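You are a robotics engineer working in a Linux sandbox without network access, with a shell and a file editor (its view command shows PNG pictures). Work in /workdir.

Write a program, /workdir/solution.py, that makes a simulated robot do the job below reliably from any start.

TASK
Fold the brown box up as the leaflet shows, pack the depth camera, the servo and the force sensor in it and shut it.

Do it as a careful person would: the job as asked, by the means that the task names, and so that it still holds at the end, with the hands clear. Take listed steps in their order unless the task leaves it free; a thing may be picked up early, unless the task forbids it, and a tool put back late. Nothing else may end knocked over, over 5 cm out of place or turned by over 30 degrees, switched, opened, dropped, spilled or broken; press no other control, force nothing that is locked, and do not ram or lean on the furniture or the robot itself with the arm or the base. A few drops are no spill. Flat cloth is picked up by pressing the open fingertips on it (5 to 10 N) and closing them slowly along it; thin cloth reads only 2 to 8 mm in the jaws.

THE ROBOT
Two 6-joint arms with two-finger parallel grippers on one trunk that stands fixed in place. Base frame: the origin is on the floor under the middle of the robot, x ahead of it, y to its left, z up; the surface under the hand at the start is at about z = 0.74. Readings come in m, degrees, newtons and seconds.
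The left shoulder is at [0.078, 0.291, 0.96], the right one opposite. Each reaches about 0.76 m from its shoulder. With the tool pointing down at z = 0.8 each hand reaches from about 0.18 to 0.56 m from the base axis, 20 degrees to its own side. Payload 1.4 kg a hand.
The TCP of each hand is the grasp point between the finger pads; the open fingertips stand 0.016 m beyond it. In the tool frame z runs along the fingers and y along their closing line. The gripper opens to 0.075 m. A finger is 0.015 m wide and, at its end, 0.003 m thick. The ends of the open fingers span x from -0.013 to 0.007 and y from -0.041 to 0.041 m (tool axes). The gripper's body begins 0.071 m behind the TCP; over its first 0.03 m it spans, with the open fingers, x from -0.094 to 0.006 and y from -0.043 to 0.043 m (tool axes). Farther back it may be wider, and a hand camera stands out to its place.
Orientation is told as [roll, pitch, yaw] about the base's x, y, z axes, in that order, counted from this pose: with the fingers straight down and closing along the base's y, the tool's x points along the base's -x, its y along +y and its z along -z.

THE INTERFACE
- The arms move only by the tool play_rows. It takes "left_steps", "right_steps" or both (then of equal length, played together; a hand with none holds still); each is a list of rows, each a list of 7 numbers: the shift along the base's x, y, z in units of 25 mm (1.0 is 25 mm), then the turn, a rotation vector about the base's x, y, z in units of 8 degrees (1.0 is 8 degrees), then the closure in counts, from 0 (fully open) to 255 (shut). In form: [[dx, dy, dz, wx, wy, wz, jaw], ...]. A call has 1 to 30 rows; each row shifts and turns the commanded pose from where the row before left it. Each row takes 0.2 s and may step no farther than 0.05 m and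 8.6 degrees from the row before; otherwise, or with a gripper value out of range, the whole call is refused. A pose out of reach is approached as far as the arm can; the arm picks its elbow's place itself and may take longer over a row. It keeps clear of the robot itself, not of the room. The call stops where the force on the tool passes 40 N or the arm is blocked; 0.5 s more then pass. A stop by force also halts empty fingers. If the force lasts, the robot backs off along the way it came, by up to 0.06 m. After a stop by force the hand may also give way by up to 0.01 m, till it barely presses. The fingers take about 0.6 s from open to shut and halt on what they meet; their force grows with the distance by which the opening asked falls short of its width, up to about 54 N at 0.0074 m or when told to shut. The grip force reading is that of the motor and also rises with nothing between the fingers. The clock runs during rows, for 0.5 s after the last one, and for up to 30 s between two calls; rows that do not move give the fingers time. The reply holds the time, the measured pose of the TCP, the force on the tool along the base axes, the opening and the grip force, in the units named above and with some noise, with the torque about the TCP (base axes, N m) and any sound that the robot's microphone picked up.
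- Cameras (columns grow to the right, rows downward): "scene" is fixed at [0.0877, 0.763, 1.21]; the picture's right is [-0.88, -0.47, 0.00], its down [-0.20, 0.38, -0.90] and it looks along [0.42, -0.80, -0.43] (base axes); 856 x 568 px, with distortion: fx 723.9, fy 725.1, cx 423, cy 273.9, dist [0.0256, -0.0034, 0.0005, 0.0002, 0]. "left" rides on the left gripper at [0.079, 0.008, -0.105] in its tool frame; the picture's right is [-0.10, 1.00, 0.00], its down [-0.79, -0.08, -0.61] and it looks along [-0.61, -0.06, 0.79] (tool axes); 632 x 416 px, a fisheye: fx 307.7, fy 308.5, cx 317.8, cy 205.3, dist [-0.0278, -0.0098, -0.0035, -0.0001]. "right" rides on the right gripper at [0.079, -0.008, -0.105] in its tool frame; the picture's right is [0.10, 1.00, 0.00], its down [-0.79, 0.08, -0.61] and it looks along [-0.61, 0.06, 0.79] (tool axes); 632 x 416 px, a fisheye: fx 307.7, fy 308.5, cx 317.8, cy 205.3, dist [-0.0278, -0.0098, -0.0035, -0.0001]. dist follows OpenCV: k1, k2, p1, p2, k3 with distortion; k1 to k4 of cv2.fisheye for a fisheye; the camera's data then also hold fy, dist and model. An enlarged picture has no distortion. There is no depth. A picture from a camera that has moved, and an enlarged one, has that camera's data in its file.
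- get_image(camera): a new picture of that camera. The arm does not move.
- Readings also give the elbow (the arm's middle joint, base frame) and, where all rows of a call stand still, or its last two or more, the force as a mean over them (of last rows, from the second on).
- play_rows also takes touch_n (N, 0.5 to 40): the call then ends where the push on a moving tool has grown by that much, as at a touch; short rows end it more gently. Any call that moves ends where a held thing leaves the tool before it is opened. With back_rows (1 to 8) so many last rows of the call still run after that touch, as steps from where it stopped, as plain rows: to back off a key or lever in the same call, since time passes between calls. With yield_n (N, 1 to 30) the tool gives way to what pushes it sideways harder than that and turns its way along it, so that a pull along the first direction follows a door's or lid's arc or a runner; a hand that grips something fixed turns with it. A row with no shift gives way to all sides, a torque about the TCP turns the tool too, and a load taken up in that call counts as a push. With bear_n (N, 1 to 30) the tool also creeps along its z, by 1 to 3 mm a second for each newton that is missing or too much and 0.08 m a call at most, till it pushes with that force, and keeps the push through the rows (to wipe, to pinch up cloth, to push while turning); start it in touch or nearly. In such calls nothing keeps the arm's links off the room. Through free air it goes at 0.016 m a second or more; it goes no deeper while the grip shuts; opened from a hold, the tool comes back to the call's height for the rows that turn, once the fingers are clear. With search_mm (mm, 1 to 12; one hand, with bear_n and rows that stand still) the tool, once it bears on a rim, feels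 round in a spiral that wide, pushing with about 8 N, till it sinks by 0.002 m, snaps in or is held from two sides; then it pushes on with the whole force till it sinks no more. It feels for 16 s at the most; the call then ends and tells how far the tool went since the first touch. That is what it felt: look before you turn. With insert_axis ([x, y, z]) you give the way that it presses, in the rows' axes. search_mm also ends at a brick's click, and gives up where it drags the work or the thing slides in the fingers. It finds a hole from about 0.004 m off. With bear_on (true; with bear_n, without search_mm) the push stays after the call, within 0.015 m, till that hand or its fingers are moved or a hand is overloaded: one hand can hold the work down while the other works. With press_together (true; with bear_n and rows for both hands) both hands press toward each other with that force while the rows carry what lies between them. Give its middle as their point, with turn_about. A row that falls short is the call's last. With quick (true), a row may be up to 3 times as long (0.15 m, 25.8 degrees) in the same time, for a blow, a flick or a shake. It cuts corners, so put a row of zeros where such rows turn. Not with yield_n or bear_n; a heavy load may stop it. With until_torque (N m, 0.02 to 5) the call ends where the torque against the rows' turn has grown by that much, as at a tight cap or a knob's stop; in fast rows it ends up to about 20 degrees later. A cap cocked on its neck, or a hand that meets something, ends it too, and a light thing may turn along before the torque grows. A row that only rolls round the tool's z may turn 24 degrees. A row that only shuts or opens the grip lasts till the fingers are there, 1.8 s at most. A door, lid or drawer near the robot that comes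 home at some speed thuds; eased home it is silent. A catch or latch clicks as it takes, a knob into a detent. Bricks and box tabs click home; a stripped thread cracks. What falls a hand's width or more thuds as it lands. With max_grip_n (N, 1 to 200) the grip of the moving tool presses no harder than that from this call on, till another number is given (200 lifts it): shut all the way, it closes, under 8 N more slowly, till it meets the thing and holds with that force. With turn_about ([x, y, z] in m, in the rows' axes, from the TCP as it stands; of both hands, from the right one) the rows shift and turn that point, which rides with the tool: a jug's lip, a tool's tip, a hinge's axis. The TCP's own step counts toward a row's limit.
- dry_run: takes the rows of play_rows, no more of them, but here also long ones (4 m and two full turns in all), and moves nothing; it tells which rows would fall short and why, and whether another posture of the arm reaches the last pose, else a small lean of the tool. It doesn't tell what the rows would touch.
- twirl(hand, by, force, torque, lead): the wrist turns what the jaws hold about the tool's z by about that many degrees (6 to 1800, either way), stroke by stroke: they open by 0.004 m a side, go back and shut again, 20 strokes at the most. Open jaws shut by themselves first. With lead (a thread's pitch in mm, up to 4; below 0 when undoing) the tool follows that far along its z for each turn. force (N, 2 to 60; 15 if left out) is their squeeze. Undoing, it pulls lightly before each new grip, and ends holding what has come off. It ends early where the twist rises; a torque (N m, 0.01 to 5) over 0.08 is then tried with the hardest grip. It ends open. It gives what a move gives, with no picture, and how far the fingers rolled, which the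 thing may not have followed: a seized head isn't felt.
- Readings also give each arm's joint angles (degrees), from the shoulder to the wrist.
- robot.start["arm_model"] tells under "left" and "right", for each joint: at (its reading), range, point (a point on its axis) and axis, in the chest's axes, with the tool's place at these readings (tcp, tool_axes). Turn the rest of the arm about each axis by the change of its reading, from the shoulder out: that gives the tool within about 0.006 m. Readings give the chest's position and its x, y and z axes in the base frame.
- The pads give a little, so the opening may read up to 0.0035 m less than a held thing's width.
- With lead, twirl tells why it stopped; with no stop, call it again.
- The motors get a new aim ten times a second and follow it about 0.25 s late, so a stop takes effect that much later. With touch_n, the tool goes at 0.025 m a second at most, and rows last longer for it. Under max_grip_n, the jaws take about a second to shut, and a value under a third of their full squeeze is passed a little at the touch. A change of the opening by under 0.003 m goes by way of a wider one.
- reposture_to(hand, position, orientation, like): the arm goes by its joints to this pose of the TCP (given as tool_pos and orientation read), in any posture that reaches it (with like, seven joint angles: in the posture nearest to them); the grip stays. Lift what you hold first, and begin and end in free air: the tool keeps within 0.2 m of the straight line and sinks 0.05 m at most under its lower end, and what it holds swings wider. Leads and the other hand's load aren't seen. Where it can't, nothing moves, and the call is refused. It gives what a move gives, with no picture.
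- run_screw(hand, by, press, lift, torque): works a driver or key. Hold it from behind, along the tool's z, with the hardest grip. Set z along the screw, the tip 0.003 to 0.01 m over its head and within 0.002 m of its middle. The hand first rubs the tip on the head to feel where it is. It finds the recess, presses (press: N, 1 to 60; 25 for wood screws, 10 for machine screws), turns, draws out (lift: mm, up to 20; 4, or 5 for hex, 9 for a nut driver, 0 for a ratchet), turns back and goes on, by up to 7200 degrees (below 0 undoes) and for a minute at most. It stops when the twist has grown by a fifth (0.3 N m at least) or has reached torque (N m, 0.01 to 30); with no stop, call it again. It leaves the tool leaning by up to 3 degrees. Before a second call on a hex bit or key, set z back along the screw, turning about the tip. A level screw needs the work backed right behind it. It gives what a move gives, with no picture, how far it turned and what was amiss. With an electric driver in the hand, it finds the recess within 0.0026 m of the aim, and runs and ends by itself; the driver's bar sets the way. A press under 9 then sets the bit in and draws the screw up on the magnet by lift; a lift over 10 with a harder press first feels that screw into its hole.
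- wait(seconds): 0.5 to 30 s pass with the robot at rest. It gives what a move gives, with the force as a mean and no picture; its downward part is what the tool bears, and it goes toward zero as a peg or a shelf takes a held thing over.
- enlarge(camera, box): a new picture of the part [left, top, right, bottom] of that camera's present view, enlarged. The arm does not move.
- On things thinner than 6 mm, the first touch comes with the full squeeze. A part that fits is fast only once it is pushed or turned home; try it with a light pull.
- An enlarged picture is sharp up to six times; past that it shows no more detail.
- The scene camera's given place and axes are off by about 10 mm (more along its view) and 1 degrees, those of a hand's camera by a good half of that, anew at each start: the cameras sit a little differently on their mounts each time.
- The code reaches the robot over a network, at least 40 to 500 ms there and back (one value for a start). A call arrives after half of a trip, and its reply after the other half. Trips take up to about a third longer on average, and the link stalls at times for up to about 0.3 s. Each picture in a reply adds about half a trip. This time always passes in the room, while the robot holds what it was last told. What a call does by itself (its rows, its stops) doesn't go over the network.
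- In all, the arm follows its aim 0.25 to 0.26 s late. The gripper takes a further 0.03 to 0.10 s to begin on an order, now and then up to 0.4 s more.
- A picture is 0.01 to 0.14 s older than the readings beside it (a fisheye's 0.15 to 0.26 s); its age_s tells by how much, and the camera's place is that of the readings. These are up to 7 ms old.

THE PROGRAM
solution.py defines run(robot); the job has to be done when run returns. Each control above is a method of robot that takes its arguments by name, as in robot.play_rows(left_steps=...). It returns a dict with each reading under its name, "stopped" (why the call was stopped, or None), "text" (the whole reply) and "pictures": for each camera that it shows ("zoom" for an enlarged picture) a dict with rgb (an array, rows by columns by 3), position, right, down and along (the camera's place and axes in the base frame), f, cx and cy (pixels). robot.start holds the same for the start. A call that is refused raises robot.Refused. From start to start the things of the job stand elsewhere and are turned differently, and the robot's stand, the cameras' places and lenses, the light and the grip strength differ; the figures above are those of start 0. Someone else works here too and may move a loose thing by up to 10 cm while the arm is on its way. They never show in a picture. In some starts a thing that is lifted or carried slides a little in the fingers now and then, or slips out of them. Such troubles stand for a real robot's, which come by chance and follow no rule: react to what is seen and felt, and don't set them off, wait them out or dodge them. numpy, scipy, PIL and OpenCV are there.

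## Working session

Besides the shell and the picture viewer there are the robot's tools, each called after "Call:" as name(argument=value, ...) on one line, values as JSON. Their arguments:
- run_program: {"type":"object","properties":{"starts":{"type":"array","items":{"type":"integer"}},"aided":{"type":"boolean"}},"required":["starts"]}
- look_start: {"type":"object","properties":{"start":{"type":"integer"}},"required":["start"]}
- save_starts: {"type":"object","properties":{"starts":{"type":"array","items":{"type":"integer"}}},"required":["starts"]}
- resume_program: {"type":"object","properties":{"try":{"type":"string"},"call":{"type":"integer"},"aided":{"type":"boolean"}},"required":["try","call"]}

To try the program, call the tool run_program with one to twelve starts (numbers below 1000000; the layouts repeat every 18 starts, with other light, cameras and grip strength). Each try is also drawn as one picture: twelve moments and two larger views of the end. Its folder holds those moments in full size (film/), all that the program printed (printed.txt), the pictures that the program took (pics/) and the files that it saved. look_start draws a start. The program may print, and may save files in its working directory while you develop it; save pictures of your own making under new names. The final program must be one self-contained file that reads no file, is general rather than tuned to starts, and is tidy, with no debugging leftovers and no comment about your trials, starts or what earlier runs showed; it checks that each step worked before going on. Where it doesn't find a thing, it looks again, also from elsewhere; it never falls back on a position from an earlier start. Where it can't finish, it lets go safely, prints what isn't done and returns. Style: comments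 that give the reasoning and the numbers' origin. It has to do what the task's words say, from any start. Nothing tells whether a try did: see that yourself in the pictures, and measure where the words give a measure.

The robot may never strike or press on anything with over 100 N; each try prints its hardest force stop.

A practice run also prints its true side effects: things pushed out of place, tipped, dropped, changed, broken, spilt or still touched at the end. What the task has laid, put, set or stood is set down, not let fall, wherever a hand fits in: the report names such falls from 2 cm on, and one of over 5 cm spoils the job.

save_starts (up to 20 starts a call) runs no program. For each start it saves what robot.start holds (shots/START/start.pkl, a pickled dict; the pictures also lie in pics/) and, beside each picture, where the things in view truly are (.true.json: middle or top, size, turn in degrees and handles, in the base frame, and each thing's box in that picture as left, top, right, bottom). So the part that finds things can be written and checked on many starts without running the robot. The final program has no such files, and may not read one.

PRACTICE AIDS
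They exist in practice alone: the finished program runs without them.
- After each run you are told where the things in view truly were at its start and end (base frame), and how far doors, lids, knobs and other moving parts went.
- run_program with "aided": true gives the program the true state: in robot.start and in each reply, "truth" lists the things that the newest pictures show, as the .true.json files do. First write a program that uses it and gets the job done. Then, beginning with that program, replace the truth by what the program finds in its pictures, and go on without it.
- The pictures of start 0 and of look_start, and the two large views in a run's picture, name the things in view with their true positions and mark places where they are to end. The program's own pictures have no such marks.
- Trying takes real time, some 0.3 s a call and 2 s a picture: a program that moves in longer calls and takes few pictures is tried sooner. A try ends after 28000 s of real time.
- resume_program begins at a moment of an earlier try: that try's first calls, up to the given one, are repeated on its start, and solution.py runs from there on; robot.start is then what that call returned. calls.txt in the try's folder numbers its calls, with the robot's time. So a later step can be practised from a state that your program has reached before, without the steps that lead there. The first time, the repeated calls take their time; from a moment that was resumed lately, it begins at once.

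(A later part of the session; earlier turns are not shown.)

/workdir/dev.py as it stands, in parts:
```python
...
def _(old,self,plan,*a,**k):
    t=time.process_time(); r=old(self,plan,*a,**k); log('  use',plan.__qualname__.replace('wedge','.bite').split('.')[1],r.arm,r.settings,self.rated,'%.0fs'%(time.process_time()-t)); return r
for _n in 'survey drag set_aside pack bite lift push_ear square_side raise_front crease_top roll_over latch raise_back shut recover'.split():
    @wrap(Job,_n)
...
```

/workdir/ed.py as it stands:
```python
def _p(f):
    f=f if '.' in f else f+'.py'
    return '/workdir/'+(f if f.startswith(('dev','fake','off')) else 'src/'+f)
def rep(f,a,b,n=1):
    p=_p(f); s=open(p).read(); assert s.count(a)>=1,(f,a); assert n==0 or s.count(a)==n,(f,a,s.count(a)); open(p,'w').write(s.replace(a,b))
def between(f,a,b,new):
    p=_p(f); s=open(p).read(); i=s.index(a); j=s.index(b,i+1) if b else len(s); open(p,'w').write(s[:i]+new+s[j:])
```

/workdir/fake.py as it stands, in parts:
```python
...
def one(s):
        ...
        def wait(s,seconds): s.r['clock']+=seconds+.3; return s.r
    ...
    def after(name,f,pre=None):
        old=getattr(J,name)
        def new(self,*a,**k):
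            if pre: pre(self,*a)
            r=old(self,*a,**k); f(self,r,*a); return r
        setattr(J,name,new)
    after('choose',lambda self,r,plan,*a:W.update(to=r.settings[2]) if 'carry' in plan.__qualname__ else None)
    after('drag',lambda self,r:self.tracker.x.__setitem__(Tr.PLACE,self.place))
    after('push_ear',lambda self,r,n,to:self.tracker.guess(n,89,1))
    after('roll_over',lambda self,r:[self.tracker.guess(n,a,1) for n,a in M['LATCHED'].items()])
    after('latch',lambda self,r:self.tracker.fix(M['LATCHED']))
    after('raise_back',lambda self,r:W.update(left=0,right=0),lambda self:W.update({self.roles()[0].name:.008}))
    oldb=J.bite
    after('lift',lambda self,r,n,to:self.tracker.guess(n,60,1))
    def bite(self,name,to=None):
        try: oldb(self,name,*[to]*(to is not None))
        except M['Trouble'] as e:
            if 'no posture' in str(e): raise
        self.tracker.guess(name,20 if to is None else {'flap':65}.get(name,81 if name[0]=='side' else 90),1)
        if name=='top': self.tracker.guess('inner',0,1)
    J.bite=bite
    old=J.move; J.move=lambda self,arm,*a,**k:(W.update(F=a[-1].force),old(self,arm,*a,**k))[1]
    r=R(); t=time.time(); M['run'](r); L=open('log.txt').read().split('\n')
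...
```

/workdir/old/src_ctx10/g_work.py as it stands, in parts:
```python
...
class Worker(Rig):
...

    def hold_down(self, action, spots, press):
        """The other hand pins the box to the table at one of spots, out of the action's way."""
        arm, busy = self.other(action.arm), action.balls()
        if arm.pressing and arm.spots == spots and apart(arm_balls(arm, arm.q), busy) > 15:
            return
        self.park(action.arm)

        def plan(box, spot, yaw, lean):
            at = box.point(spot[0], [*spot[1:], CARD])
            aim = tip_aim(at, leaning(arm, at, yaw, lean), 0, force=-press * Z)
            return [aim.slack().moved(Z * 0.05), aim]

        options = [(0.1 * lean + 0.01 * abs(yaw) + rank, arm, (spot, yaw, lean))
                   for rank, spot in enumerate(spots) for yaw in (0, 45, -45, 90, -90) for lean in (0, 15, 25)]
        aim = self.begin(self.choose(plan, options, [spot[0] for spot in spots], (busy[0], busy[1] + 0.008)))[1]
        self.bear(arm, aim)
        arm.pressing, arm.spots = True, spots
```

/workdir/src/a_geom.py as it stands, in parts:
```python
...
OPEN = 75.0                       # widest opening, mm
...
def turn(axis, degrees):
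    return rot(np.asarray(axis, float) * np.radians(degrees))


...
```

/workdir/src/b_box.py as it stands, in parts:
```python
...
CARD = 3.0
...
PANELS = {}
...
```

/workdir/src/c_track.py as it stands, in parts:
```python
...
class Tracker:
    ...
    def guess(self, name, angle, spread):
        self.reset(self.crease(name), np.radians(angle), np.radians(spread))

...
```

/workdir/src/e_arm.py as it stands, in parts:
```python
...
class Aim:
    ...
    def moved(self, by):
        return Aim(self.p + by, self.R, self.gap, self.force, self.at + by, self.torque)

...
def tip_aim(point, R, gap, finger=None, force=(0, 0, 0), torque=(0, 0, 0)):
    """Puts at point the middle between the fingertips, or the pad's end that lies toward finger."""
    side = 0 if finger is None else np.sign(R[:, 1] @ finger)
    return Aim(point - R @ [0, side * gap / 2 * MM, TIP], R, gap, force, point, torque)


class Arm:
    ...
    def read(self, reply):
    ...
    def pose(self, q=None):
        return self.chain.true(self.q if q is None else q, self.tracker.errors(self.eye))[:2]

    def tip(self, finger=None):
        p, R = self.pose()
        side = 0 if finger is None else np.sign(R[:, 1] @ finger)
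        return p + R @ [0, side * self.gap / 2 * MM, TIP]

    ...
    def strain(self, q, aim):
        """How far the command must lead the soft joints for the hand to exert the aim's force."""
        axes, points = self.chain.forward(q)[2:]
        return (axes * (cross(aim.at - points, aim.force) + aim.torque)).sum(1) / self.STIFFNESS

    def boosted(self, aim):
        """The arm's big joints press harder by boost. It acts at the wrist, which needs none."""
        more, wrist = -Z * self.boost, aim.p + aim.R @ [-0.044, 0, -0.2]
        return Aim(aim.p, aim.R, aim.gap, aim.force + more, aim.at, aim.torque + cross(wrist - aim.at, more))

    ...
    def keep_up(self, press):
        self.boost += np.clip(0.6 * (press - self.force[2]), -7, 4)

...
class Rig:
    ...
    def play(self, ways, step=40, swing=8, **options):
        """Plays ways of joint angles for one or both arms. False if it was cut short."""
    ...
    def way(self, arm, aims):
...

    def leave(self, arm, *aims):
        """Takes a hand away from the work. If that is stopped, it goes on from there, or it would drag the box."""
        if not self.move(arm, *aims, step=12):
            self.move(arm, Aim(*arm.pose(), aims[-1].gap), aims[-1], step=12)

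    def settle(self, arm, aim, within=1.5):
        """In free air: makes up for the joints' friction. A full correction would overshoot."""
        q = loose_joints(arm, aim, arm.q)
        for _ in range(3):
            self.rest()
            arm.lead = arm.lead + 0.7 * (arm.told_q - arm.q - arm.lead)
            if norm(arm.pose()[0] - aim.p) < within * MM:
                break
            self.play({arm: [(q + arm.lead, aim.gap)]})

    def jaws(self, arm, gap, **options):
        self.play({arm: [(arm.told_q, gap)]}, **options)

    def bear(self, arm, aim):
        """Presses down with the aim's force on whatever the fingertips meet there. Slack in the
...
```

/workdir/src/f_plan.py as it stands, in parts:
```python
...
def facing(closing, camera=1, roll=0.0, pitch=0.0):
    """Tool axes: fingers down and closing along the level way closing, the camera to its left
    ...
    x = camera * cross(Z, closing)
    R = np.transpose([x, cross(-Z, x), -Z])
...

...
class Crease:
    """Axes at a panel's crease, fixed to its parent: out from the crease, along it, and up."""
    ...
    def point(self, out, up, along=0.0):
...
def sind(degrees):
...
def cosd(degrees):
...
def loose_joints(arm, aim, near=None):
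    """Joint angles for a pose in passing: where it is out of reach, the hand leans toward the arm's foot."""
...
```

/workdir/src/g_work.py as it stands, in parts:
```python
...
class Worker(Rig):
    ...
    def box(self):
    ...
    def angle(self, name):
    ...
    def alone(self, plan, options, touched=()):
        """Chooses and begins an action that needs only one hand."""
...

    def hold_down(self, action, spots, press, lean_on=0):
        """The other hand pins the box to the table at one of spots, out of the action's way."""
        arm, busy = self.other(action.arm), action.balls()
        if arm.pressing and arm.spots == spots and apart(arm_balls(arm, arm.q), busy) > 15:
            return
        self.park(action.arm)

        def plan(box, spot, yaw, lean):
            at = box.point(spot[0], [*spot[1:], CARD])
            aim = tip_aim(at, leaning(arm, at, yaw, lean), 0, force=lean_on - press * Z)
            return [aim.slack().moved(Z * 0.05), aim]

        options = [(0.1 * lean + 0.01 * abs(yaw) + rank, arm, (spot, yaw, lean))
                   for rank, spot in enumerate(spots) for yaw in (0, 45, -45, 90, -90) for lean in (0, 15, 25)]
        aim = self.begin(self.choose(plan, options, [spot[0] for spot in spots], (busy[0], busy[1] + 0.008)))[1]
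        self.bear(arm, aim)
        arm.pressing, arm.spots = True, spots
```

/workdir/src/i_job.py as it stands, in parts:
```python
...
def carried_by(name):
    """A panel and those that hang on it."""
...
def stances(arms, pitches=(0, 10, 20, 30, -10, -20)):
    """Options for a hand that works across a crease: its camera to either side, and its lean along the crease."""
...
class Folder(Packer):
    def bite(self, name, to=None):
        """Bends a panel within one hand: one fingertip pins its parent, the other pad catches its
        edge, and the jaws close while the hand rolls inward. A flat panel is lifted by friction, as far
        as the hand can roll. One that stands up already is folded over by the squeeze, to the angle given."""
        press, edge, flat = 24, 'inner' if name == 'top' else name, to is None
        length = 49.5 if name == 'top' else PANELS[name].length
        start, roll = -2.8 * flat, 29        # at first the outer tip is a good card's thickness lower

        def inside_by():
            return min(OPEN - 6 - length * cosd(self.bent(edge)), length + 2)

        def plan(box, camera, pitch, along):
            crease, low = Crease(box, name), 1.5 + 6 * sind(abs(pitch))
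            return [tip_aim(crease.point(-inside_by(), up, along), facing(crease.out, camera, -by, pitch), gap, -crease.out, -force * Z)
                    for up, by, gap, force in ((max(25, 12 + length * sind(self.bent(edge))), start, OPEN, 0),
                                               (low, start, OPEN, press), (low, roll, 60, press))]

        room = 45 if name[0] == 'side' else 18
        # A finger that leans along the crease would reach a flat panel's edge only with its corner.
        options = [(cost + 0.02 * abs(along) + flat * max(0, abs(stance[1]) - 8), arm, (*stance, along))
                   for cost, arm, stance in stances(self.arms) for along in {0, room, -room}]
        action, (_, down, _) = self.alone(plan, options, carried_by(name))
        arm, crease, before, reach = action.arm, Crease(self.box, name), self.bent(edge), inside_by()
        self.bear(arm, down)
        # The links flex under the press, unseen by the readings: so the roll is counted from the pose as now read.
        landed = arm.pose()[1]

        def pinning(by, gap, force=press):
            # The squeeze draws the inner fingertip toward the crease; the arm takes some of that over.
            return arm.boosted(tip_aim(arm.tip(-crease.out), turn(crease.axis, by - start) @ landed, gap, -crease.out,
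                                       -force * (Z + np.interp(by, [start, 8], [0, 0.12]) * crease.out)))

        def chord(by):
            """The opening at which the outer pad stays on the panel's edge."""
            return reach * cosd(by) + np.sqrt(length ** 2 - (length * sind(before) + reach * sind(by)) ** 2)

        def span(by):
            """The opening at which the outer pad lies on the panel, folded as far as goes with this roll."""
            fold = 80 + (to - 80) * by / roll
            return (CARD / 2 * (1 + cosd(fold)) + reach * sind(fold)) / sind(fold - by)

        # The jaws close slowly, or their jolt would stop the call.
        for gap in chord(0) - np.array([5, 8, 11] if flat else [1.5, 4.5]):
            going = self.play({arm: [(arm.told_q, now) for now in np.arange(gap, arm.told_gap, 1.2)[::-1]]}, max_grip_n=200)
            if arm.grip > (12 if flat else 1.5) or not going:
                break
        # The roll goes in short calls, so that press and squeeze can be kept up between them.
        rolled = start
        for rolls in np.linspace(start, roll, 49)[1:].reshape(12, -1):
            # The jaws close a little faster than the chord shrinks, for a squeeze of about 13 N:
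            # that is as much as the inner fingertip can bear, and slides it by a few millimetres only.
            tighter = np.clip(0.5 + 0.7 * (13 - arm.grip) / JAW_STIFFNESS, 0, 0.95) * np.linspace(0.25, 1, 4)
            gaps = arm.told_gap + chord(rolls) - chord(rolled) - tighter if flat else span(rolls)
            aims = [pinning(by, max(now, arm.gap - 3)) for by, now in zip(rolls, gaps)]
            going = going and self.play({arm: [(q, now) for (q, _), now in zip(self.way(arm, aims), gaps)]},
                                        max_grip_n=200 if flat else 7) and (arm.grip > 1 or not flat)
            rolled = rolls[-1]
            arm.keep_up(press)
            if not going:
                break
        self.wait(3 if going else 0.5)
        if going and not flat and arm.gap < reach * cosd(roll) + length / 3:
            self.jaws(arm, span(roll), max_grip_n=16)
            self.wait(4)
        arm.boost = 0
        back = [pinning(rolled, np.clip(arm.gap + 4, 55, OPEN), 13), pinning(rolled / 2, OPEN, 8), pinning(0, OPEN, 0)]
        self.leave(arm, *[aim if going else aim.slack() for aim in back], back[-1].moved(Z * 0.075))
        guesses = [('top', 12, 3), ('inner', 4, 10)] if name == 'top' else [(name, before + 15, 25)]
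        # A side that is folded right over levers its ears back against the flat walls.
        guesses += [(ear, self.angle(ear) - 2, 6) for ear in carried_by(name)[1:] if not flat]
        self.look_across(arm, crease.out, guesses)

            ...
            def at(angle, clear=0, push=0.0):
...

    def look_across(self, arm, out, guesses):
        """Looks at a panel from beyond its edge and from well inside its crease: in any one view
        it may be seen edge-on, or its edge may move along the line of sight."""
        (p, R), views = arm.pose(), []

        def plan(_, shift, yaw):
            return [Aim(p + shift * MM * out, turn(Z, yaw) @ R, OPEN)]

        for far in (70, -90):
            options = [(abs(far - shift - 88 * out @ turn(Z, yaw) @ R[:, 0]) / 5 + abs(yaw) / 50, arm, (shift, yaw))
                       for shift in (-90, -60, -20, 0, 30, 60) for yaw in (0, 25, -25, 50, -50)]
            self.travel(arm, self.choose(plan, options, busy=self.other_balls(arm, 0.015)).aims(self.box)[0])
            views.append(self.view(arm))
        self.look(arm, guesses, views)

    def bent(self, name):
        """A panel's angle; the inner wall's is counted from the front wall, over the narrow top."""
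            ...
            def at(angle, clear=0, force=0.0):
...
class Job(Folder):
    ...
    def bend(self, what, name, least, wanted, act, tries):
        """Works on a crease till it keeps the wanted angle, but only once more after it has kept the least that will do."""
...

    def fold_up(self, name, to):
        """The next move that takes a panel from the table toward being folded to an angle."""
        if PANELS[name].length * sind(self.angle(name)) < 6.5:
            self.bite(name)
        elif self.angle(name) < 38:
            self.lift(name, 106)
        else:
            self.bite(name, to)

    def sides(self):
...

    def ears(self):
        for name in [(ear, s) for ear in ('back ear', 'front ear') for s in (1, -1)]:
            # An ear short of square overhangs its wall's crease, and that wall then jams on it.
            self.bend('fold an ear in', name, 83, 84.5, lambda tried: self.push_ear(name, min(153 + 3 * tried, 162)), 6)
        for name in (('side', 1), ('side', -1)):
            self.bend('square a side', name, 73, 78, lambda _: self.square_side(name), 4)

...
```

```bash
cd /workdir && V=1 FROM=409 TO=462 ./lg 067_start27 30 120;  V=1 FROM=612 TO=650 ./lg 067_start27 10 120; grep -h " look" runs/067_start33/log.txt | awk '{print $1,$6,$7,$8}' | tail -28 | awk 'NR%3==0' | tr '\n' ' '
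```

```text
067_start27/log.txt
 409   look 40 L 108/118,133/142 [414 65 177] [-2 4 0]  s-=5/6
 409 BITE [side -1] F
 409   use bite left [-1 0 -45 50] [6.1 3.3 17.1] 1s
 413    . travel l [-120 -45 27] [-8 2 -0] g 58.7 0 
 415   look 41 L 87/98 [413 66 177] [-3 5 -0] 
 416    . settle l [-118 -45 26] [-9 3 1] g 58.7 0 
 419    . bear l [-114 -46 1] [-4 1 2] g 58.7 0 
 420    . bear l [-115 -45 1] [3 1 7] g 58.6 0 
 422    . bear l [-116 -48 -3] [-6 2 20] g 58.4 0 
 423    . bear l [-115 -48 -4] [-3 1 25] g 58.4 0 
 427    . bite l [-119 -48 -4] [-3 1 25] g 49.3 6 
 433    . bite l [-117 -49 -4] [-0 -0 24] g 42.9 15 
 434    . bite l [-113 -47 -4] [4 0 24] g 42.7 14 s-=12
 436    . bite l [-110 -48 -2] [4 -0 25] g 42.3 13 s-=20
 437    . bite l [-109 -47 1] [3 0 24] g 42.1 12 s-=26
 439    . bite l [-108 -47 3] [2 1 22] g 42 10 s-=34
 441    . bite l [-107 -47 6] [2 1 20] g 41.4 16 s-=41
 443    . bite l [-105 -47 9] [3 -1 15] g 41.5 15 s-=48
 444    . bite l [-103 -47 11] [3 -1 12] g 40.8 10 s-=54
 446    . bite l [-101 -47 15] [2 1 12] g 38.1 12 s-=61
 451    . bite l [0] [0 0 24] g 38 11 
 455    . leave l [-127 -46 70] [1 -0 -2] g 75 0 s-=29
 455   use look_across left [-20 0] [20.1 8.3 88.8] 0s
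 457    . travel l [-103 -46 67] [5 -1 -2] g 75 0 
 458   use look_across left [-60 -25] [1.8 14.8 95.8] 0s
 460    . travel l [-64 -45 69] [6 -2 -1] g 75 0 
 462   look 43 L 114/119,136/146 [436 65 172] [-4 4 1]  s-=30/29
 462 BITE [side -1] P
 462   use bite right [-1 30 45 50] [17.3 2.2 12.5] 5s
067_start27/log.txt
 612   look 55 R 191/267,124/127 [441 67 176] [-3 6 -0]  s-=23/32! w-=27/24!
 612 BITE [wing -1] F
 612   use bite right [-1 10 18 50] [5.3 8 16.9] 0s
 617    . travel r [-107 211 28] [-7 -2 0] g 51.1 0 
 618   look 56 R 135/197 FAIL [438 68 177] [-6 7 1]  s-=24/32!
 618 TROUBLE Trouble('the box is not as it was expected')
 618 RECOVER
 620    . ease_off r [-102 213 50] [1 1 -3] g 48.2 0 
 625    . travel r [155 500 221] [3 -1 0] g 48.2 0 
 629    . tour l [131 -165 263] [-3 1 -3] g 75 0 r [99 316 261] [-4 -1 -2] g 74.7 0 
246 -25] [1.7 22.6 294 0] [14 11.5 303 [401 71 179] 347 [393 76 177] 387 0] [0.2 34.4 430 -25] [1.5 34.3 441 [390 73 176] 469 [389 73 175] 499 0] [0 41.7 
```

```bash
cd /workdir
python3 - <<'E'
from ed import *
between('i_job','    def bite(self, name, to=None):','    def look_across','''    def bite(self, name, to=None):
        """Bends a panel within one hand: one fingertip pins its parent, the other pad holds its
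        edge, and the hand rolls inward. With the fingertip right at the crease the jaws need not move,
        which they only do in jerks, and the rising panel keeps the fingertip from sliding. To fold a
        standing panel over to an angle, the fingertip stands farther in, and the jaws do the work."""
        edge = 'inner' if name == 'top' else name
        length = 49.5 if name == 'top' else PANELS[name].length
        flat = self.bent(edge) < 13
        start = -3 * flat                  # at first the outer tip is a card's thickness lower

        def inside_by():
            return min(OPEN - 6 - length * cosd(self.bent(edge)), length + 2) if to else 4 + 2 * flat + 4 * (name == 'top')

        def width():
            return inside_by() + length * cosd(self.bent(edge)) + CARD / 2 * sind(self.bent(edge))

        def press(by):
            return np.interp(by, [20, 45], [23, 16])

        def plan(box, camera, pitch, along, roll):
            crease, low, wide = Crease(box, name), 1.5 + 6 * sind(abs(pitch)), min(OPEN, width() + 8)
            return [tip_aim(crease.point(-inside_by(), up, along), facing(crease.out, camera, -by, pitch), gap, -crease.out, -force * Z)
                    for up, by, gap, force in ((max(25, 12 + length * sind(self.bent(edge))), start, wide, 0),
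                                               (low, start, wide, press(0)), (low, roll, wide - 12, press(roll)))]

        room = 45 if name[0] == 'side' else 18
        # A finger that leans along the crease would reach a flat panel's edge only with its corner.
        options = [(cost + 0.02 * abs(along) + flat * max(0, abs(stance[1]) - 8) + 2.5 * less, arm, (*stance, along, roll))
                   for cost, arm, stance in stances(self.arms) for along in (0, room, -room)
                   for less, roll in enumerate([29] if to else [50, 44, 38, 32])]
        action, (_, down, _) = self.alone(plan, options, carried_by(name))
        arm, crease, before, roll = action.arm, Crease(self.box, name), self.bent(edge), action.settings[3]
        self.bear(arm, down)
        # The links flex under the press, unseen by the readings: so the roll is counted from the pose as now read.
        landed, pivot = arm.pose()[1], arm.tip(-crease.out)

        def pinning(by, gap, force):
            # The squeeze draws the inner fingertip toward the crease; the arm takes some of that over.
            return arm.boosted(tip_aim(pivot, turn(crease.axis, by - start) @ landed, gap, -crease.out,
                                       -force * (Z + np.interp(by, [start, 8], [0, 0.1]) * crease.out)))

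        def span(by):
            """The opening at which the outer pad lies on the panel, folded as far as goes with this roll."""
            fold = 80 + (to - 80) * by / roll
            return (CARD / 2 * (1 + cosd(fold)) + inside_by() * sind(fold)) / sind(fold - by)

        # The jaws close slowly, or their jolt would stop the call.
        for gap, enough in zip(width() - np.array([1.5, 4.5, 7.5, 10.5]), (12, 12, 7, 0) if flat else (2, 0)):
            going = self.play({arm: [(arm.told_q, now) for now in np.arange(gap, arm.told_gap, 1.2)[::-1]]}, max_grip_n=200)
            if arm.grip > enough or not going:
                break
        # The roll goes in short calls, so that press and squeeze can be kept up between them.
        rolled = start
        for rolls in np.linspace(start, roll, 33)[1:].reshape(8, -1):
            if flat and not (going and arm.grip > 1):
                break
            # While friction alone holds the fingertip, the hand must not pull on it; later it must not let the box wander.
            pivot = np.where(Z + (before + rolled < 18), arm.tip(-crease.out), pivot)
            if to:
                gaps, grip = span(rolls), 7
            elif flat:
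                # A step of under 3 mm would go by way of a wider opening, and drop the edge.
                fading = rolled > start and arm.grip < np.interp(arm.gap - length, [-7, -4, 1], [4, 10, 13])
                gaps, grip = [arm.told_gap - 3.3 * fading] * len(rolls), 200
            else:
                gaps, grip = [0] * len(rolls), 22
            aims = [pinning(by, max(now, arm.gap - 3) if to else arm.gap, press(by)) for by, now in zip(rolls, gaps)]
            going = self.play({arm: [(q, now) for (q, _), now in zip(self.way(arm, aims), gaps)]}, max_grip_n=grip)
            rolled = rolls[-1]
            if going:
                arm.keep_up(press(rolled))
        if arm.grip > 1 or not flat:
            self.wait(3)
        if not flat and arm.gap < inside_by() * cosd(roll) + length * (0.33 if to else 1):
            self.jaws(arm, span(roll) if to else 0, max_grip_n=16 if to else 35)
            self.wait(4)
        arm.boost, arm.told_gap, folded = 0, arm.gap, arm.gap < 12
        self.leave(arm, pinning(rolled, arm.gap, 10), pinning(rolled, min(OPEN, length + 20), 6), pinning(rolled, OPEN, 0).moved(Z * 0.01),
                   pinning(rolled / 2, OPEN, 0).moved(Z * 0.05), pinning(0, OPEN, 0).moved(Z * 0.075))
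        guesses = [('top', 10, 3), ('inner', 8, 10)] if name == 'top' else [(name, 75 if to or folded else before + 15, 25)]
        # A side that is folded right over levers its ears back against the flat walls.
        guesses += [(ear, self.angle(ear) - 1, 4) for ear in carried_by(name)[1:] if not flat and name != 'top']
        self.look_across(arm, crease.out, guesses)

''')
between('i_job','    def fold_up(self, name, to):','    def ears','''    def fold_up(self, name, to):
        """The next bite that takes a panel from the table toward an angle. From 40 degrees on, a squeeze folds it."""
        self.bite(name, to if self.angle(name) > 40 else None)

    def sides(self):
        for name in (('side', 1), ('side', -1)):
            self.bend('fold a side up', name, 76, 81, lambda _: self.fold_up(name, 151), 14)

''')
between('e_arm','    def leave(self','    def settle(self','''    def leave(self, arm, *aims):
        """Takes a hand away from the work, leaning if need be. If that is stopped, it goes on, or it would drag the box."""
        for _ in range(2):
            postures = [loose_joints(arm, aim, arm.q) for aim in aims]
            if self.play({arm: [(q + arm.strain(q, aim), aim.gap) for q, aim in zip(postures, aims)]}, step=10):
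                break
            aims = [aim for aim in aims[:-1] if aim.at[2] > arm.tip()[2] - 0.03 and not aim.force.any()] + [aims[-1]]

''')
rep('g_work','def hold_down(self, action, spots, press, lean_on=0):','def hold_down(self, action, spots, press):')
rep('g_work','0, force=lean_on - press * Z)','0, force=-press * Z)')
rep('dev',"pack bite lift push_ear","pack bite push_ear")
rep('dev',".replace('wedge','.bite')","")
rep('fake',"    after('lift',lambda self,r,n,to:self.tracker.guess(n,60,1))\n","")
rep('fake',"20 if to is None else","self.angle(name)+22 if to is None else")
rep('fake',"81 if name","82 if name")
s=open('ct').read().replace(" ?\\d*$"," ?(?:\\d*|None)$"); open('ct','w').write(s)
E
head -18 /tmp/r3c.out | tail -8; cat rv.py rall.py rb.py off.py
```

```text
[[ 29.  60.  43.  41.]
 [  2.  56.  49.  45.]
 [-12.  58.  46.  40.]
 [-22.  64.  51.  37.]
 [-24.  53.  31.  41.]
 [-26.  44.  19.  33.]
 [-29.  38.  11.  31.]]
 1 fr  33  41  48 | to  34  41  49 | in   3  12  21 | along  11  16  21 | off  12  16  21 | Me   0   0   0 | trail out  70  80  91 up  14  25  33 | ear  84  87  88
# rv.py RUN_startN:view ... : redo follow offline, draw to v/a.jpg
from off import *
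def load(spec):
    d,n=spec.split(':'); D=pickle.load(open(f'runs/{d}/view{int(n):03d}.pkl','rb'))
    S=pickle.load(open(sorted(glob.glob(f'runs/{d}/state_*.pkl'))[-1],'rb')); J=Job(None,S['start']); T=J.tracker; T.x,T.cov=D['x'].copy(),D['cov'].copy()
    T.unhidden={e:np.float32(m if m.shape[1]>200 else np.unpackbits(m,axis=1)) for e,m in S['unhidden'].items()}; load.args=D.get('more',[])+[D['args']]
    return T,[View(*a) for a in D.get('more',[])+[D['args']]],D['truth']
def errs(T,x,tr):
    S=Shape(x[T.BOX]); b=tr['brown box']
    return np.r_[(x[T.PLACE][:2]-b['centre'][:2])*1e3,(np.degrees(x[T.PLACE][2])-b['yaw']+180)%360-180].round(),['%s=%.0f/%.0f%s'%(n,S.angle[PANELS[n].index],tr[k]['now'],'?'*tr[k]['old']) for k,n in NAMES.items() if k in tr and abs(S.angle[PANELS[n].index]-tr[k]['now'])>2.5]
if __name__=='__main__':
    ims=[]
    for spec in sys.argv[1:]:
        T,vs,tr=load(spec); ok=T.follow(*vs); print(spec,ok,*errs(T,vs[-1].last[0],tr))
        for v in vs[-2:]:
            x,keep,found,outer=v.last; ims.append(draw(T,v,x,found,keep,spec+' %d/%d'%(found[outer].sum(),outer.sum())))
    sheet(ims,min(2,len(ims)))
# rall.py RUNGLOB [every] : redo all follows offline, list failures/large errors
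from rv import *
n=bad=0
for f in sorted(glob.glob(f'runs/{sys.argv[1]}/view*.pkl'))[::int((sys.argv[2:] or [1])[0])]:
    spec=f.split('/')[1]+':'+f[-7:-4]
    if 'more' not in pickle.load(open(f,'rb')) or int(f[-7:-4])<=16: continue
    T,vs,tr=load(spec); ok=T.follow(*vs); e,a=errs(T,T.x if ok else vs[-1].last[0],tr); n+=1
    a=[x for x in a if not x.endswith('?') and not x.startswith(('top','inner')) and abs(eval(x.split('=')[1].replace('/','-(')+')'))>4]
    if not ok or a or abs(e[:2]).max()>25: bad+=1; print(spec,ok,['%d/%d'%(v.last[2][v.last[3]].sum(),v.last[3].sum()) for v in vs][:3],e,*a[:4])
print(n,bad)
# rb.py RUNGLOB : two-view looks after bites, with and without the clear mask
from rv import *
import re
for f in sorted(glob.glob(f'runs/{sys.argv[1]}/log.txt')):
    act=None; out=[]
    for l in open(f):
        w=l.split()
        if w[1].isupper() and w[1]!='TEXT': act=l
        if w[1]=='look' and act and 'BITE' in act and 'top' not in act and ',' in w[4]:
            m=re.search(r'BITE \[?(\w+) (-?1\])?',act); name=(m.group(1),int(m.group(2)[:-1])) if m.group(2) else m.group(1)
            T,vs,tr=load(f.split('/')[1]+':'+w[2]); vs=[View(v.eye,*a[1:4],T.unhidden[v.eye]) for v,a in zip(vs,load.args)]; ok=T.follow(*vs)
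            t=tr[[k for k,n in NAMES.items() if n==name][0]]; a=T.shape().angle[PANELS[name].index]
            out.append('%s:%.0f/%.0f%s'%(w[2],a,t['now'],'F'*(not ok)) if abs(a-t['now'])>2 or not ok else '.')
    print(f.split('/')[1],*out,flush=True)
# offline helpers
import pickle,sys,time,glob,json
for f in sorted(glob.glob('/workdir/src/*.py')): exec(compile(open(f).read(),f,'exec'))
np.set_printoptions(precision=2,suppress=True,linewidth=200)
NAMES={'front wall':'front','wall top':'top','inner wall':'inner','back wall':'back','lid':'lid','lid flap':'flap'}
for _s,_n in ((1,'right'),(-1,'left')):
    for _a,_b in (('side','side'),('front ear','front ear'),('back ear','back ear'),('lid wing','wing')): NAMES[_n+' '+_a]=(_b,_s)
def true_state(T):
    b=T['brown box']; x=np.zeros(5+len(PANELS)); x[:2]=b['centre'][:2]; x[5]=np.radians(b['yaw'])
    for k,n in NAMES.items():
        if k in T: x[5+PANELS[n].index]=np.radians(T[k]['now'])
    return x
def draw(T,v,x,found=None,keep0=None,text=''):
    im=np.uint8(np.clip(v.rgb[...,::-1]*(1-.3*(1-v.free[...,None])*[0,1,1]),0,255)).copy(); keep,at=T.expect(v,x)[:2]
    ok=set(keep0[found]) if found is not None else set()
    for k,p in zip(keep,at): cv2.circle(im,tuple(np.int32(p*4)),4,(0,255,0) if k in ok else (255,0,255),-1,shift=2)
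    cv2.putText(im,text,(4,18),0,.6,(0,255,255),2); return im
def sheet(ims,cols=3,f='v/a.jpg',w=None):
    ims=[cv2.resize(i,(w,w*i.shape[0]//i.shape[1]),interpolation=cv2.INTER_AREA) if w else i for i in ims]
    while len(ims)%cols: ims.append(ims[0]*0)
    cv2.imwrite(f,np.vstack([np.hstack(ims[i:i+cols]) for i in range(0,len(ims),cols)]))
```

```bash
cd /workdir && ls && wc -l src/*
```

```text
bt
cal11.pkl
cal2.pkl
cal6.pkl
cam.py
ct
dev.py
ed.py
fake.py
flatfit.py
kin.py
lay.py
lg
log.txt
mk.py
mont.py
off.py
old
pics
prim.py
prim2.py
r2.py
r2a.py
r2c.py
r2d.py
r3.py
r3a.py
r3c.py
rall.py
rb.py
runs
rv.py
s1.py
shots
sm
solution.py
src
start0
t10.py
t11.py
t12.py
t13.py
t14.py
t2.py
t4.py
t7.py
t8.py
t9.py
uses
v
x
   170 src/a_geom.py
   145 src/b_box.py
   289 src/c_track.py
   125 src/d_room.py
   206 src/e_arm.py
   134 src/f_plan.py
   250 src/g_work.py
   221 src/h_carry.py
   569 src/i_job.py
  2109 total
```

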